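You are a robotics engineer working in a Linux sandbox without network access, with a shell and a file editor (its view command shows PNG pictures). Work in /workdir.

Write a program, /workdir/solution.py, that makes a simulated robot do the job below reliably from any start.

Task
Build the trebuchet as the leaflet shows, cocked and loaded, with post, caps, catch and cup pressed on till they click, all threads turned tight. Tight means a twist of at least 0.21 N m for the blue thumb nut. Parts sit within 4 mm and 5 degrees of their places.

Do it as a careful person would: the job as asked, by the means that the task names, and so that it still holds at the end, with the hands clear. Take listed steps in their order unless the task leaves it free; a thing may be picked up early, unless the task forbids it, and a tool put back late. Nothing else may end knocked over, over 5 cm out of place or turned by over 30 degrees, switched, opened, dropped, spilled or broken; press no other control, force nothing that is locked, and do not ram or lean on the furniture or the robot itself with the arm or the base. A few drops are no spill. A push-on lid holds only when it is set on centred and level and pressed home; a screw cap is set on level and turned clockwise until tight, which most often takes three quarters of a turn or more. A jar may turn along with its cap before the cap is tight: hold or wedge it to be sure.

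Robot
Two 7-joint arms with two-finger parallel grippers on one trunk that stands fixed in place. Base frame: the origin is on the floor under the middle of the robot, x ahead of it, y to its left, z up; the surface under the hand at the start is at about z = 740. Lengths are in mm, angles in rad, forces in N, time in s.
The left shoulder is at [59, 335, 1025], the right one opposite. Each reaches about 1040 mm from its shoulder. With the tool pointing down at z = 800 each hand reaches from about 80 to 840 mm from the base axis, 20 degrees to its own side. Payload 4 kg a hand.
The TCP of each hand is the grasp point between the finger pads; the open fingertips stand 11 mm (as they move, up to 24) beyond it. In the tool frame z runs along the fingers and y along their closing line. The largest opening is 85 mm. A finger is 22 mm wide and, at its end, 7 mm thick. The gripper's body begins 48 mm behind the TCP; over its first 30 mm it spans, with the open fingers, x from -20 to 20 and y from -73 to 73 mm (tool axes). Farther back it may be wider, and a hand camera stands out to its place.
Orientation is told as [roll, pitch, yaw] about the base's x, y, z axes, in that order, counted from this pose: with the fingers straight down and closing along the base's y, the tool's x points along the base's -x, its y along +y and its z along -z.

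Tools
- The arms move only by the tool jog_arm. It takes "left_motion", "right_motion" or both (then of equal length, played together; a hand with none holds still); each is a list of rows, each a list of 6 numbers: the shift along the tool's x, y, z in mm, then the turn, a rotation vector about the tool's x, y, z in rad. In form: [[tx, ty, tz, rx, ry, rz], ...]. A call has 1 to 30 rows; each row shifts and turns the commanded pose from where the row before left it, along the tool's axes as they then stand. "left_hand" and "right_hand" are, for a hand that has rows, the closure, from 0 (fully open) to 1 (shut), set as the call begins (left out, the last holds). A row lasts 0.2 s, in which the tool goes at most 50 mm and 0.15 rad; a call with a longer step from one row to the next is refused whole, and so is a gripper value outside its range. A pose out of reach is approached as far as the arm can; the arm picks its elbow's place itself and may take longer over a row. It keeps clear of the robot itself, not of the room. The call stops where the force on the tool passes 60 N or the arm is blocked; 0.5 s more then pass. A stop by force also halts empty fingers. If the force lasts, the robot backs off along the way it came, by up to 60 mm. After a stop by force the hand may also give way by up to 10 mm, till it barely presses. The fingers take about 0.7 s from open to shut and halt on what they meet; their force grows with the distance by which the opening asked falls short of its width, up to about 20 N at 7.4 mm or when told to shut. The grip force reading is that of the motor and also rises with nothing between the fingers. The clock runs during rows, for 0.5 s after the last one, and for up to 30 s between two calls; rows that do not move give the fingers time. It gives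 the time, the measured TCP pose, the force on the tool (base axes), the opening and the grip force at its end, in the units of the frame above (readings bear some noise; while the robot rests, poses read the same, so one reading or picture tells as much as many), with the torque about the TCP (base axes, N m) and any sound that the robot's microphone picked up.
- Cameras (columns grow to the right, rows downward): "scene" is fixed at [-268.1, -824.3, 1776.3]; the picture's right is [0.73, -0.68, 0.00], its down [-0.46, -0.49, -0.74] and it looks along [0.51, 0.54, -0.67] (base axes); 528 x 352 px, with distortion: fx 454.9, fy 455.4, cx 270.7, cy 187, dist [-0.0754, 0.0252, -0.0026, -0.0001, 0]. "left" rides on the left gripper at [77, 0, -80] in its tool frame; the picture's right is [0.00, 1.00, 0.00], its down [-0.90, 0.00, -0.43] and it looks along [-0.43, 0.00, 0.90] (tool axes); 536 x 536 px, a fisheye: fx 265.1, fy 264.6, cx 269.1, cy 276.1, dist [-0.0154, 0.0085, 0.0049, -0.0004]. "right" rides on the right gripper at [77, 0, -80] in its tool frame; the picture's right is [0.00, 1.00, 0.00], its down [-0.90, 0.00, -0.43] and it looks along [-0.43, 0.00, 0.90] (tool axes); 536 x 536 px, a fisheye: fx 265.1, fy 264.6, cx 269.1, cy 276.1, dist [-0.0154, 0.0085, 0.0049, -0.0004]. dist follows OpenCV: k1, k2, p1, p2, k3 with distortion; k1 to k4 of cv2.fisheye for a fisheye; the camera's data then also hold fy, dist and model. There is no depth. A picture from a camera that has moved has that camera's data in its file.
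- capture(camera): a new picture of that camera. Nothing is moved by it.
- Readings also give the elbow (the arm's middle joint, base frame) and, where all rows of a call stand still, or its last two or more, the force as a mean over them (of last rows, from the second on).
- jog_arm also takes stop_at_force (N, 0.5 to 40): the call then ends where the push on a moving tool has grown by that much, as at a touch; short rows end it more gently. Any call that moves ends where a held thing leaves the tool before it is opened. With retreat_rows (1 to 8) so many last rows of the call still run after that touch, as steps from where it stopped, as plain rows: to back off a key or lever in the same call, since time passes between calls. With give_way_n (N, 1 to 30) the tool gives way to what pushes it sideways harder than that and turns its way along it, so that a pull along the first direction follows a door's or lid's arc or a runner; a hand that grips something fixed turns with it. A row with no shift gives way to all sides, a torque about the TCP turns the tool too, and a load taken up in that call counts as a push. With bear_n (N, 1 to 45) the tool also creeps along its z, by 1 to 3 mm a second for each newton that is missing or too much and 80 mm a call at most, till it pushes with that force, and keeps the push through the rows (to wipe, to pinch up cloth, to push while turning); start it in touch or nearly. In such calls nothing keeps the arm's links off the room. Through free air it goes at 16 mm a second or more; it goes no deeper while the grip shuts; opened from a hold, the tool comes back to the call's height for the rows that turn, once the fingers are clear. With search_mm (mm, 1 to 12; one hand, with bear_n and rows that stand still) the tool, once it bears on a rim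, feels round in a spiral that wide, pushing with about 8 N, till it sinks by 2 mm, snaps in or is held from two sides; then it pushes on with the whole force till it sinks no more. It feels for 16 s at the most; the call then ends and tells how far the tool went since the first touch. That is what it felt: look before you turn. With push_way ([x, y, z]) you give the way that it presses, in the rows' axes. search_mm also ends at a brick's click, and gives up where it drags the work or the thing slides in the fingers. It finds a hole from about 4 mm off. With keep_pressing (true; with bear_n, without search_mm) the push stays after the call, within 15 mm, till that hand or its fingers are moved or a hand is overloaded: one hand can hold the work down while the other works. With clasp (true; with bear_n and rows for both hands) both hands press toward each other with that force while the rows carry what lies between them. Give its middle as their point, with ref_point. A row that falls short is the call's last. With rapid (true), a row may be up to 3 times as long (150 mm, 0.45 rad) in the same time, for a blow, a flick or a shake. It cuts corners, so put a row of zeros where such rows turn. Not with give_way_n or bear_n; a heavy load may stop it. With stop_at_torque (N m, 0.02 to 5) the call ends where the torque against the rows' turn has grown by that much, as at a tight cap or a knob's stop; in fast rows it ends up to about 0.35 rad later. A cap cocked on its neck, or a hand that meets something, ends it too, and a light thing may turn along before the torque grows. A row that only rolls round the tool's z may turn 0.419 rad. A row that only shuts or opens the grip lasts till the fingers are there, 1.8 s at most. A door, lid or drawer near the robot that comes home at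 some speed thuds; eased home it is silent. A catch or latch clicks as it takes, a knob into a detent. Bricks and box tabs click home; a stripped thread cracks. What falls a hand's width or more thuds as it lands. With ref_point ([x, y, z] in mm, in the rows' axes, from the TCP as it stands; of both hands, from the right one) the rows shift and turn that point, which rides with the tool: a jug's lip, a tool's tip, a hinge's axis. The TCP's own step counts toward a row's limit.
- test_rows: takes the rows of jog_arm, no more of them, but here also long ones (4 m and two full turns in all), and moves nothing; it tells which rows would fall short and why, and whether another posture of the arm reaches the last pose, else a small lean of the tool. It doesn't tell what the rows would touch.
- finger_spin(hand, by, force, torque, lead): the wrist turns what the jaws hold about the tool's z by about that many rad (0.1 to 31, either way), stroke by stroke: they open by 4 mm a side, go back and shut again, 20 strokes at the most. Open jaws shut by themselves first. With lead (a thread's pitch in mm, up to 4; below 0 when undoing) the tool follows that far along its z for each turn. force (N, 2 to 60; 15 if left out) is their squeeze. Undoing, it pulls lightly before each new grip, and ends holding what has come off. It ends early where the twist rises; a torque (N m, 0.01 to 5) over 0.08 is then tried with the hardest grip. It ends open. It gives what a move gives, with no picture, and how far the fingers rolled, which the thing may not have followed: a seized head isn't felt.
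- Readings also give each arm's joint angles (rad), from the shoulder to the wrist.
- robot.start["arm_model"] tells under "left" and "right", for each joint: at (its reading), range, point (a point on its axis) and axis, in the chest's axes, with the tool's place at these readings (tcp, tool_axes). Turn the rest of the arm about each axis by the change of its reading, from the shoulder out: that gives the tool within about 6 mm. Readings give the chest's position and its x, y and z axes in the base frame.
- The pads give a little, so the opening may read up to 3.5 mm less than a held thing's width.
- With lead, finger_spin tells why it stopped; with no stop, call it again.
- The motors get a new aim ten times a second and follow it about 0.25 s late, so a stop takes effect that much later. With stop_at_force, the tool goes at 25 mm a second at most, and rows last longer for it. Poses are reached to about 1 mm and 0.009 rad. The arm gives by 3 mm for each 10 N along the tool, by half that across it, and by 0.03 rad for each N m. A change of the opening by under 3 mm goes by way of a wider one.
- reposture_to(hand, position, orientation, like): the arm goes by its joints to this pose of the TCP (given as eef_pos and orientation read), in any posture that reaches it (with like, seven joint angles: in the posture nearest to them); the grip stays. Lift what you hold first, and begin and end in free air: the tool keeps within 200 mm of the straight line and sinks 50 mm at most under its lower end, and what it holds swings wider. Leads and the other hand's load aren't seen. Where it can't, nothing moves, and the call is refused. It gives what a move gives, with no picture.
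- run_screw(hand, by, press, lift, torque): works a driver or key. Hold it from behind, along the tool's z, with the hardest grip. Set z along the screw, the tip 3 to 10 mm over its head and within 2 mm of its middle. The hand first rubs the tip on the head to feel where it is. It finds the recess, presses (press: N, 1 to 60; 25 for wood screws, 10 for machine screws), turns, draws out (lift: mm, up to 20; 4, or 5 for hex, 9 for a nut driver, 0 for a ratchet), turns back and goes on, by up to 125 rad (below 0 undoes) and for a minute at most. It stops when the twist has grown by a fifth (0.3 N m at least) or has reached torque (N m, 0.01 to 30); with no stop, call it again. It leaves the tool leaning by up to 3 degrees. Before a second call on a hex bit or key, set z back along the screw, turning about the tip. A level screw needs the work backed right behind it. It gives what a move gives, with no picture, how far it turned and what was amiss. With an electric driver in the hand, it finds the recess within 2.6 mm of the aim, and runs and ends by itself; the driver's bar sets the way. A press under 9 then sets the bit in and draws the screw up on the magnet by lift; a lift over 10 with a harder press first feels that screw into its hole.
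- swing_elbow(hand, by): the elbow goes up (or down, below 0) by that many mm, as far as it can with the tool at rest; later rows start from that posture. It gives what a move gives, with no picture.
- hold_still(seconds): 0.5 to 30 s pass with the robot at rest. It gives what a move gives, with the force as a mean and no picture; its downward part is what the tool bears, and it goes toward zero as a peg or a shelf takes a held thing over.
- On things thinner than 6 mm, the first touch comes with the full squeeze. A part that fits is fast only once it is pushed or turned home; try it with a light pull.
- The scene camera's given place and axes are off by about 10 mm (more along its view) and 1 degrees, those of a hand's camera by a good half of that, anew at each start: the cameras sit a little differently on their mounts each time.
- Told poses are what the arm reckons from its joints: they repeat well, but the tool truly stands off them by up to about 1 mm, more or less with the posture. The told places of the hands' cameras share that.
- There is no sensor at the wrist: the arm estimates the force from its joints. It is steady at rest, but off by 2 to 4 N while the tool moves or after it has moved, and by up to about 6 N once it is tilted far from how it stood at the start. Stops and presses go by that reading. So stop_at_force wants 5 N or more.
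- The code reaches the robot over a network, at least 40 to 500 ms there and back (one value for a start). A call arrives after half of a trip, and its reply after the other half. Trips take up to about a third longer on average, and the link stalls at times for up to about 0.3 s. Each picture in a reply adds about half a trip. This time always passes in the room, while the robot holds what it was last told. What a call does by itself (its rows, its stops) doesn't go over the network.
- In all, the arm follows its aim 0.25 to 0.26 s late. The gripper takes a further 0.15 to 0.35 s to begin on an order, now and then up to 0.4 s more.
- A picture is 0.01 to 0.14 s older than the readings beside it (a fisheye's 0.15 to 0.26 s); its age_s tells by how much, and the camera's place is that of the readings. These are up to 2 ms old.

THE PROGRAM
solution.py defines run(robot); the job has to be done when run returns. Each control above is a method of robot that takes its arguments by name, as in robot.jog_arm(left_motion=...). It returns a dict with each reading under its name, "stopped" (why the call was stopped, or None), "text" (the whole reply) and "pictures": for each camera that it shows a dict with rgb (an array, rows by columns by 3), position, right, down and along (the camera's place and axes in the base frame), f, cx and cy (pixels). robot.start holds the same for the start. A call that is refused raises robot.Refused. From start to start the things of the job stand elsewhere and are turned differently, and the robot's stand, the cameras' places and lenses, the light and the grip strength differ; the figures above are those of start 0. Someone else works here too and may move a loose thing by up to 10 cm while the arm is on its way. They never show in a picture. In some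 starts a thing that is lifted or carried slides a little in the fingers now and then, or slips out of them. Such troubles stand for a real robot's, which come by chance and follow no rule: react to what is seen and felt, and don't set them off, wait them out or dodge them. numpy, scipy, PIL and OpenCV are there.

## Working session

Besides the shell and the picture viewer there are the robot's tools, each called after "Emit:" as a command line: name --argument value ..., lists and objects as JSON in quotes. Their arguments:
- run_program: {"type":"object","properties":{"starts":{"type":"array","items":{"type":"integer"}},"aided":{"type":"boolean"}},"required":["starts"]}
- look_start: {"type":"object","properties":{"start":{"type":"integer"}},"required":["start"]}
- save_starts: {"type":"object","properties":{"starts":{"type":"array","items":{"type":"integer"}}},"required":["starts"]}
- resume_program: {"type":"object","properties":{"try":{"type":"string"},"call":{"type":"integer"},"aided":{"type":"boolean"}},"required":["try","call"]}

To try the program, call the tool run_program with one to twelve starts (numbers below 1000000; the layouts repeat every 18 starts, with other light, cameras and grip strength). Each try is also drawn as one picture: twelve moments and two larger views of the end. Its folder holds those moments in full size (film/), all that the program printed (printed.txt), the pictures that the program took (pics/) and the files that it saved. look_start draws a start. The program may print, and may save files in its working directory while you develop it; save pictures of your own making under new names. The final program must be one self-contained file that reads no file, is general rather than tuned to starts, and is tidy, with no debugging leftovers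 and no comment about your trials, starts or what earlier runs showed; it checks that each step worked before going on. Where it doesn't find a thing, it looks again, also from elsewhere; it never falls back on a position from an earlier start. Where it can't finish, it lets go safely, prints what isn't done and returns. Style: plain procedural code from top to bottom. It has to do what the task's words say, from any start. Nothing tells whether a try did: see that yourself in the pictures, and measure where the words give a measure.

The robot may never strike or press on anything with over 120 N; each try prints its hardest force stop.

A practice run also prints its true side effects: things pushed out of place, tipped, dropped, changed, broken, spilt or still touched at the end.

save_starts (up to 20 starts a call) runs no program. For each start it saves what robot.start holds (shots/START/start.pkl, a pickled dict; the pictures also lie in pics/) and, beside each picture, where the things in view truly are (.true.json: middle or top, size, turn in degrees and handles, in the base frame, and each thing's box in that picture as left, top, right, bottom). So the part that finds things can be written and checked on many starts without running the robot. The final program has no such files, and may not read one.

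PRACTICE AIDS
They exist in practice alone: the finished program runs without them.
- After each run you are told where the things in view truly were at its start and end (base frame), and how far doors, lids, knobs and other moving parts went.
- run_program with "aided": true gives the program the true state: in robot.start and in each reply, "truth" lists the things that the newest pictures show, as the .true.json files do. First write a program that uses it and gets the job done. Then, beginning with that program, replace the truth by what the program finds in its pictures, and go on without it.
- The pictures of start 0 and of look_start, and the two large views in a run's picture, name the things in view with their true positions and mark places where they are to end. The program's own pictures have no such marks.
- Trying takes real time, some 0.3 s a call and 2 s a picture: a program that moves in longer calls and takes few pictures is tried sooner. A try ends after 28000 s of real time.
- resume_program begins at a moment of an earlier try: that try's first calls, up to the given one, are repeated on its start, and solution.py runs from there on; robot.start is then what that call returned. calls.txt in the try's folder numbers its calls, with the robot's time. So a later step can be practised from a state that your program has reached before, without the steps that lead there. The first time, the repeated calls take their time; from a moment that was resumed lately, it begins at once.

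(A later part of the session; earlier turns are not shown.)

View /workdir/tmp/seeks0.png

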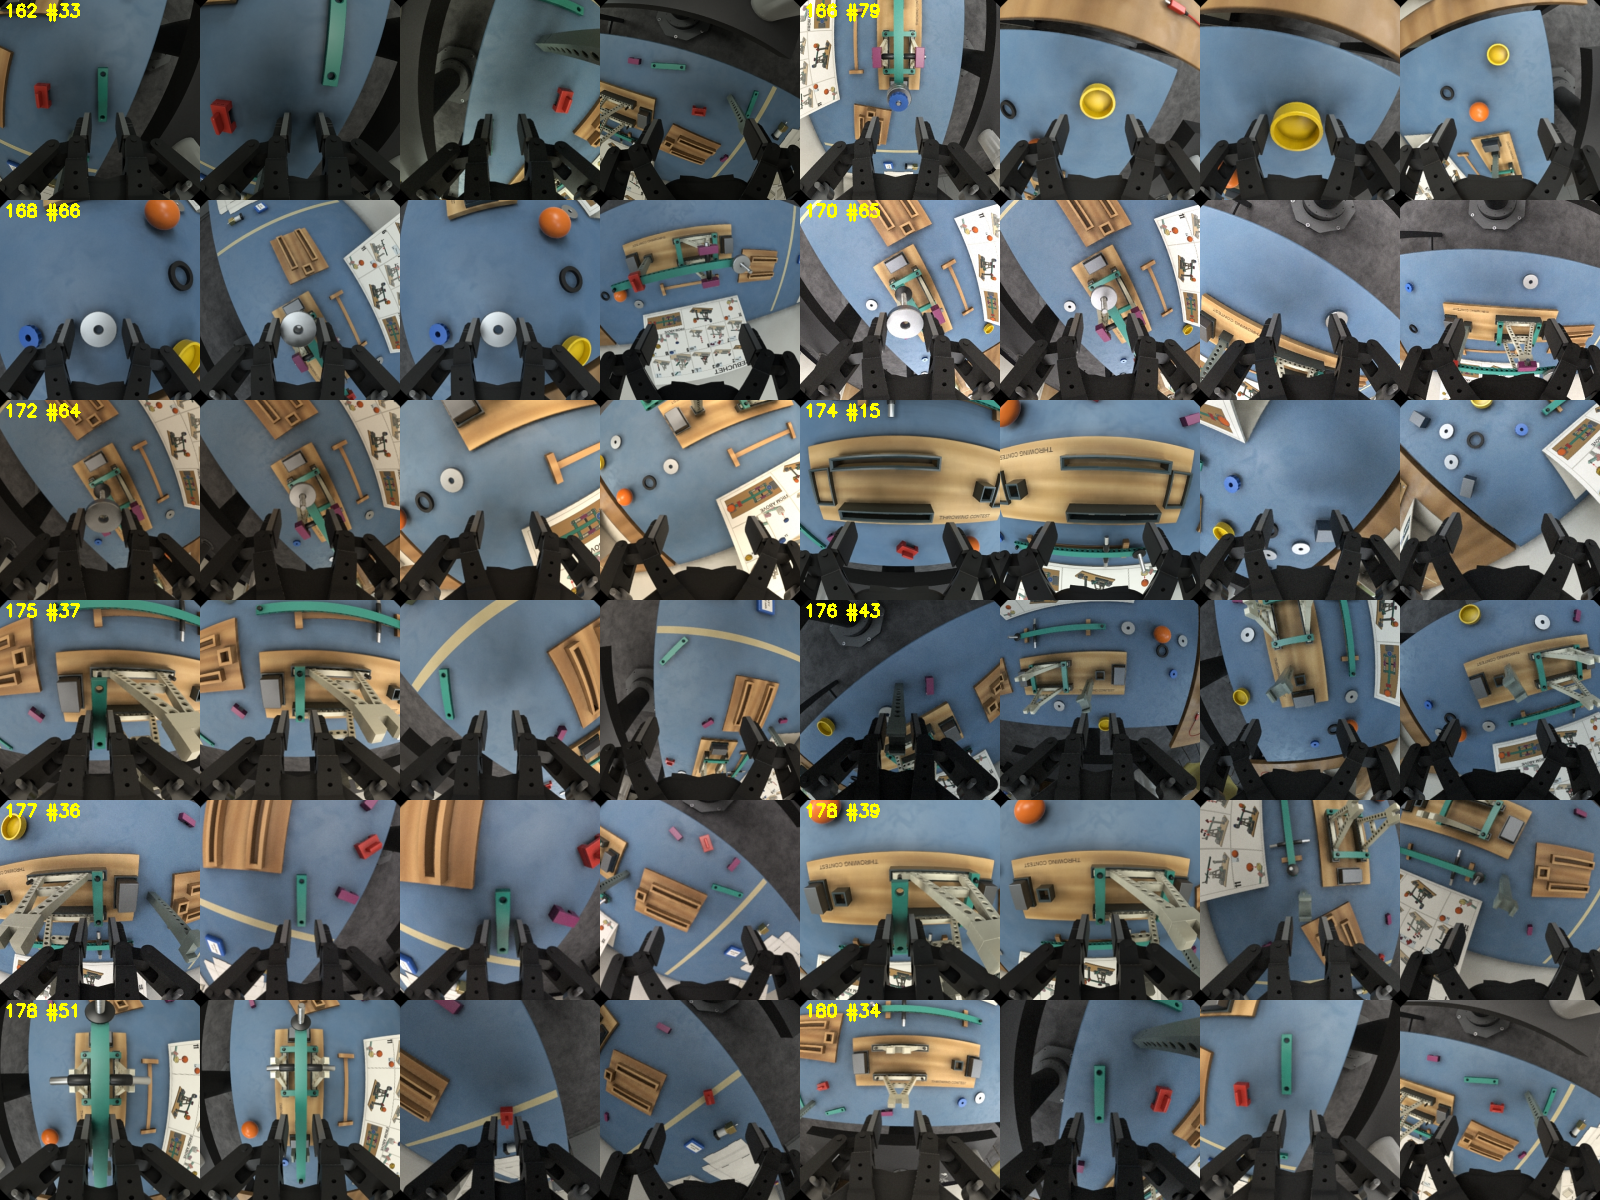

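View /workdir/tmp/seeks1.png

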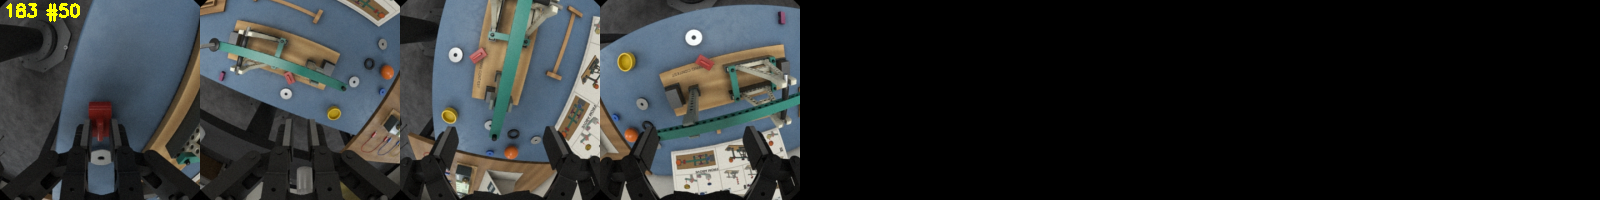

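```bash
cd /workdir && for p in "041_start166 935 968" "042_start177 385 416"; do set -- $p; echo $1; awk -v a=$2 -v b=$3 '$2>=a && $2<=b {printf "%s:%s ", $2, $4} END {print ""}' runs/$1/calls.txt; done
python3 - <<'E'
import glob, re, cv2, numpy as np
rows=[]
for d,i in (('runs/041_start166',79),('runs/042_start177',36)):
    pics = sorted(glob.glob(d + '/pics/*_left.png') + glob.glob(d + '/pics/*_right.png'), key=lambda p: int(re.findall(r'(\d+)_\w+\.png', p)[0]))[2:]
    rows.append(np.hstack([cv2.resize(cv2.imread(pics[k])[60:500,48:488],(260,260),interpolation=cv2.INTER_AREA) for k in range(i-2,i+4)]))
cv2.imwrite('tmp/two.png',np.vstack(rows))
E
cmp solution.py runs/042_start183/solution.py && cmp solution.py runs/041_start160/solution.py && echo same; head -22 solution.py; grep -n -i -E "truth|debug|open\(|pickle|imwrite|time\.|start [0-9]|run 0|trial" solution.py; grep -c "print(" solution.py; python3 -m pyflakes solution.py 2>&1 | head -3
```

```text
041_start166
938.9:jog_arm 940.5:jog_arm 941.5:hold_still 941.6:capture 942.5:jog_arm 945.5:jog_arm 946.5:hold_still 946.6:capture 948.8:jog_arm 949.8:hold_still 952.0:jog_arm 954.6:jog_arm 956.1:jog_arm 957.3:jog_arm 958.7:jog_arm 959.4:jog_arm 961.0:jog_arm 964.4:jog_arm 965.5:hold_still 965.5:capture 
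042_start177
385.4:hold_still 385.8:capture 387.2:jog_arm 390.7:jog_arm 392.1:hold_still 392.5:capture 394.3:jog_arm 395.8:hold_still 398.3:jog_arm 400.7:jog_arm 402.2:jog_arm 403.8:jog_arm 405.3:jog_arm 407.1:jog_arm 408.2:jog_arm 412.0:jog_arm 413.4:hold_still 413.8:capture 
same
"""Builds the trebuchet of the leaflet, one hand at a time, from what the two hand cameras show.

Lengths are in mm and angles in rad. A pose is a 4 x 4 matrix; a thing's origin is the middle of its underside.
"""
from contextlib import suppress
from functools import cache

import cv2
import numpy as np
from scipy.spatial.transform import Rotation


# ---------------------------------------------------------------- geometry
def turn(vec):
    return cv2.Rodrigues(np.array(vec, float))[0]


def rx(a):
    return turn([a, 0, 0])


def ry(a):
1137:    A part that has tumbled may have to be set down there more than once, a quarter turn nearer to upright each time."""
2
python3.13: No module named pyflakes
```

View /workdir/tmp/two.png

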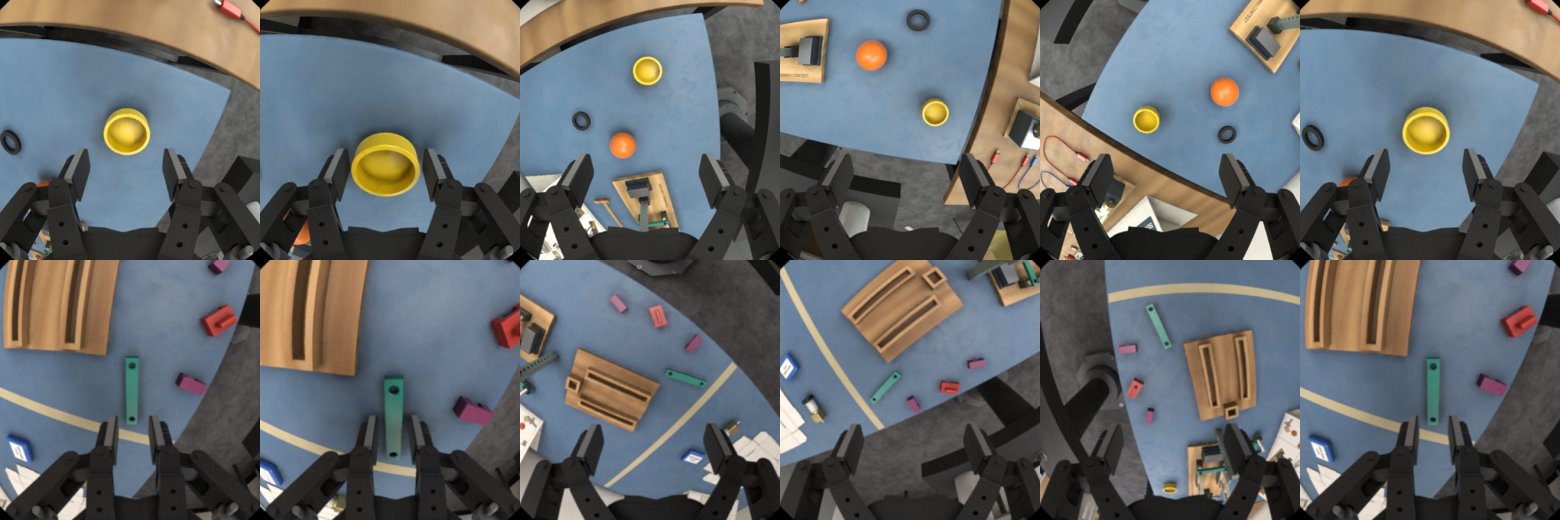

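```bash
cd /workdir && cmp solution.py tmp/solution_041.py && echo final-ok
```

```text
final-ok
```

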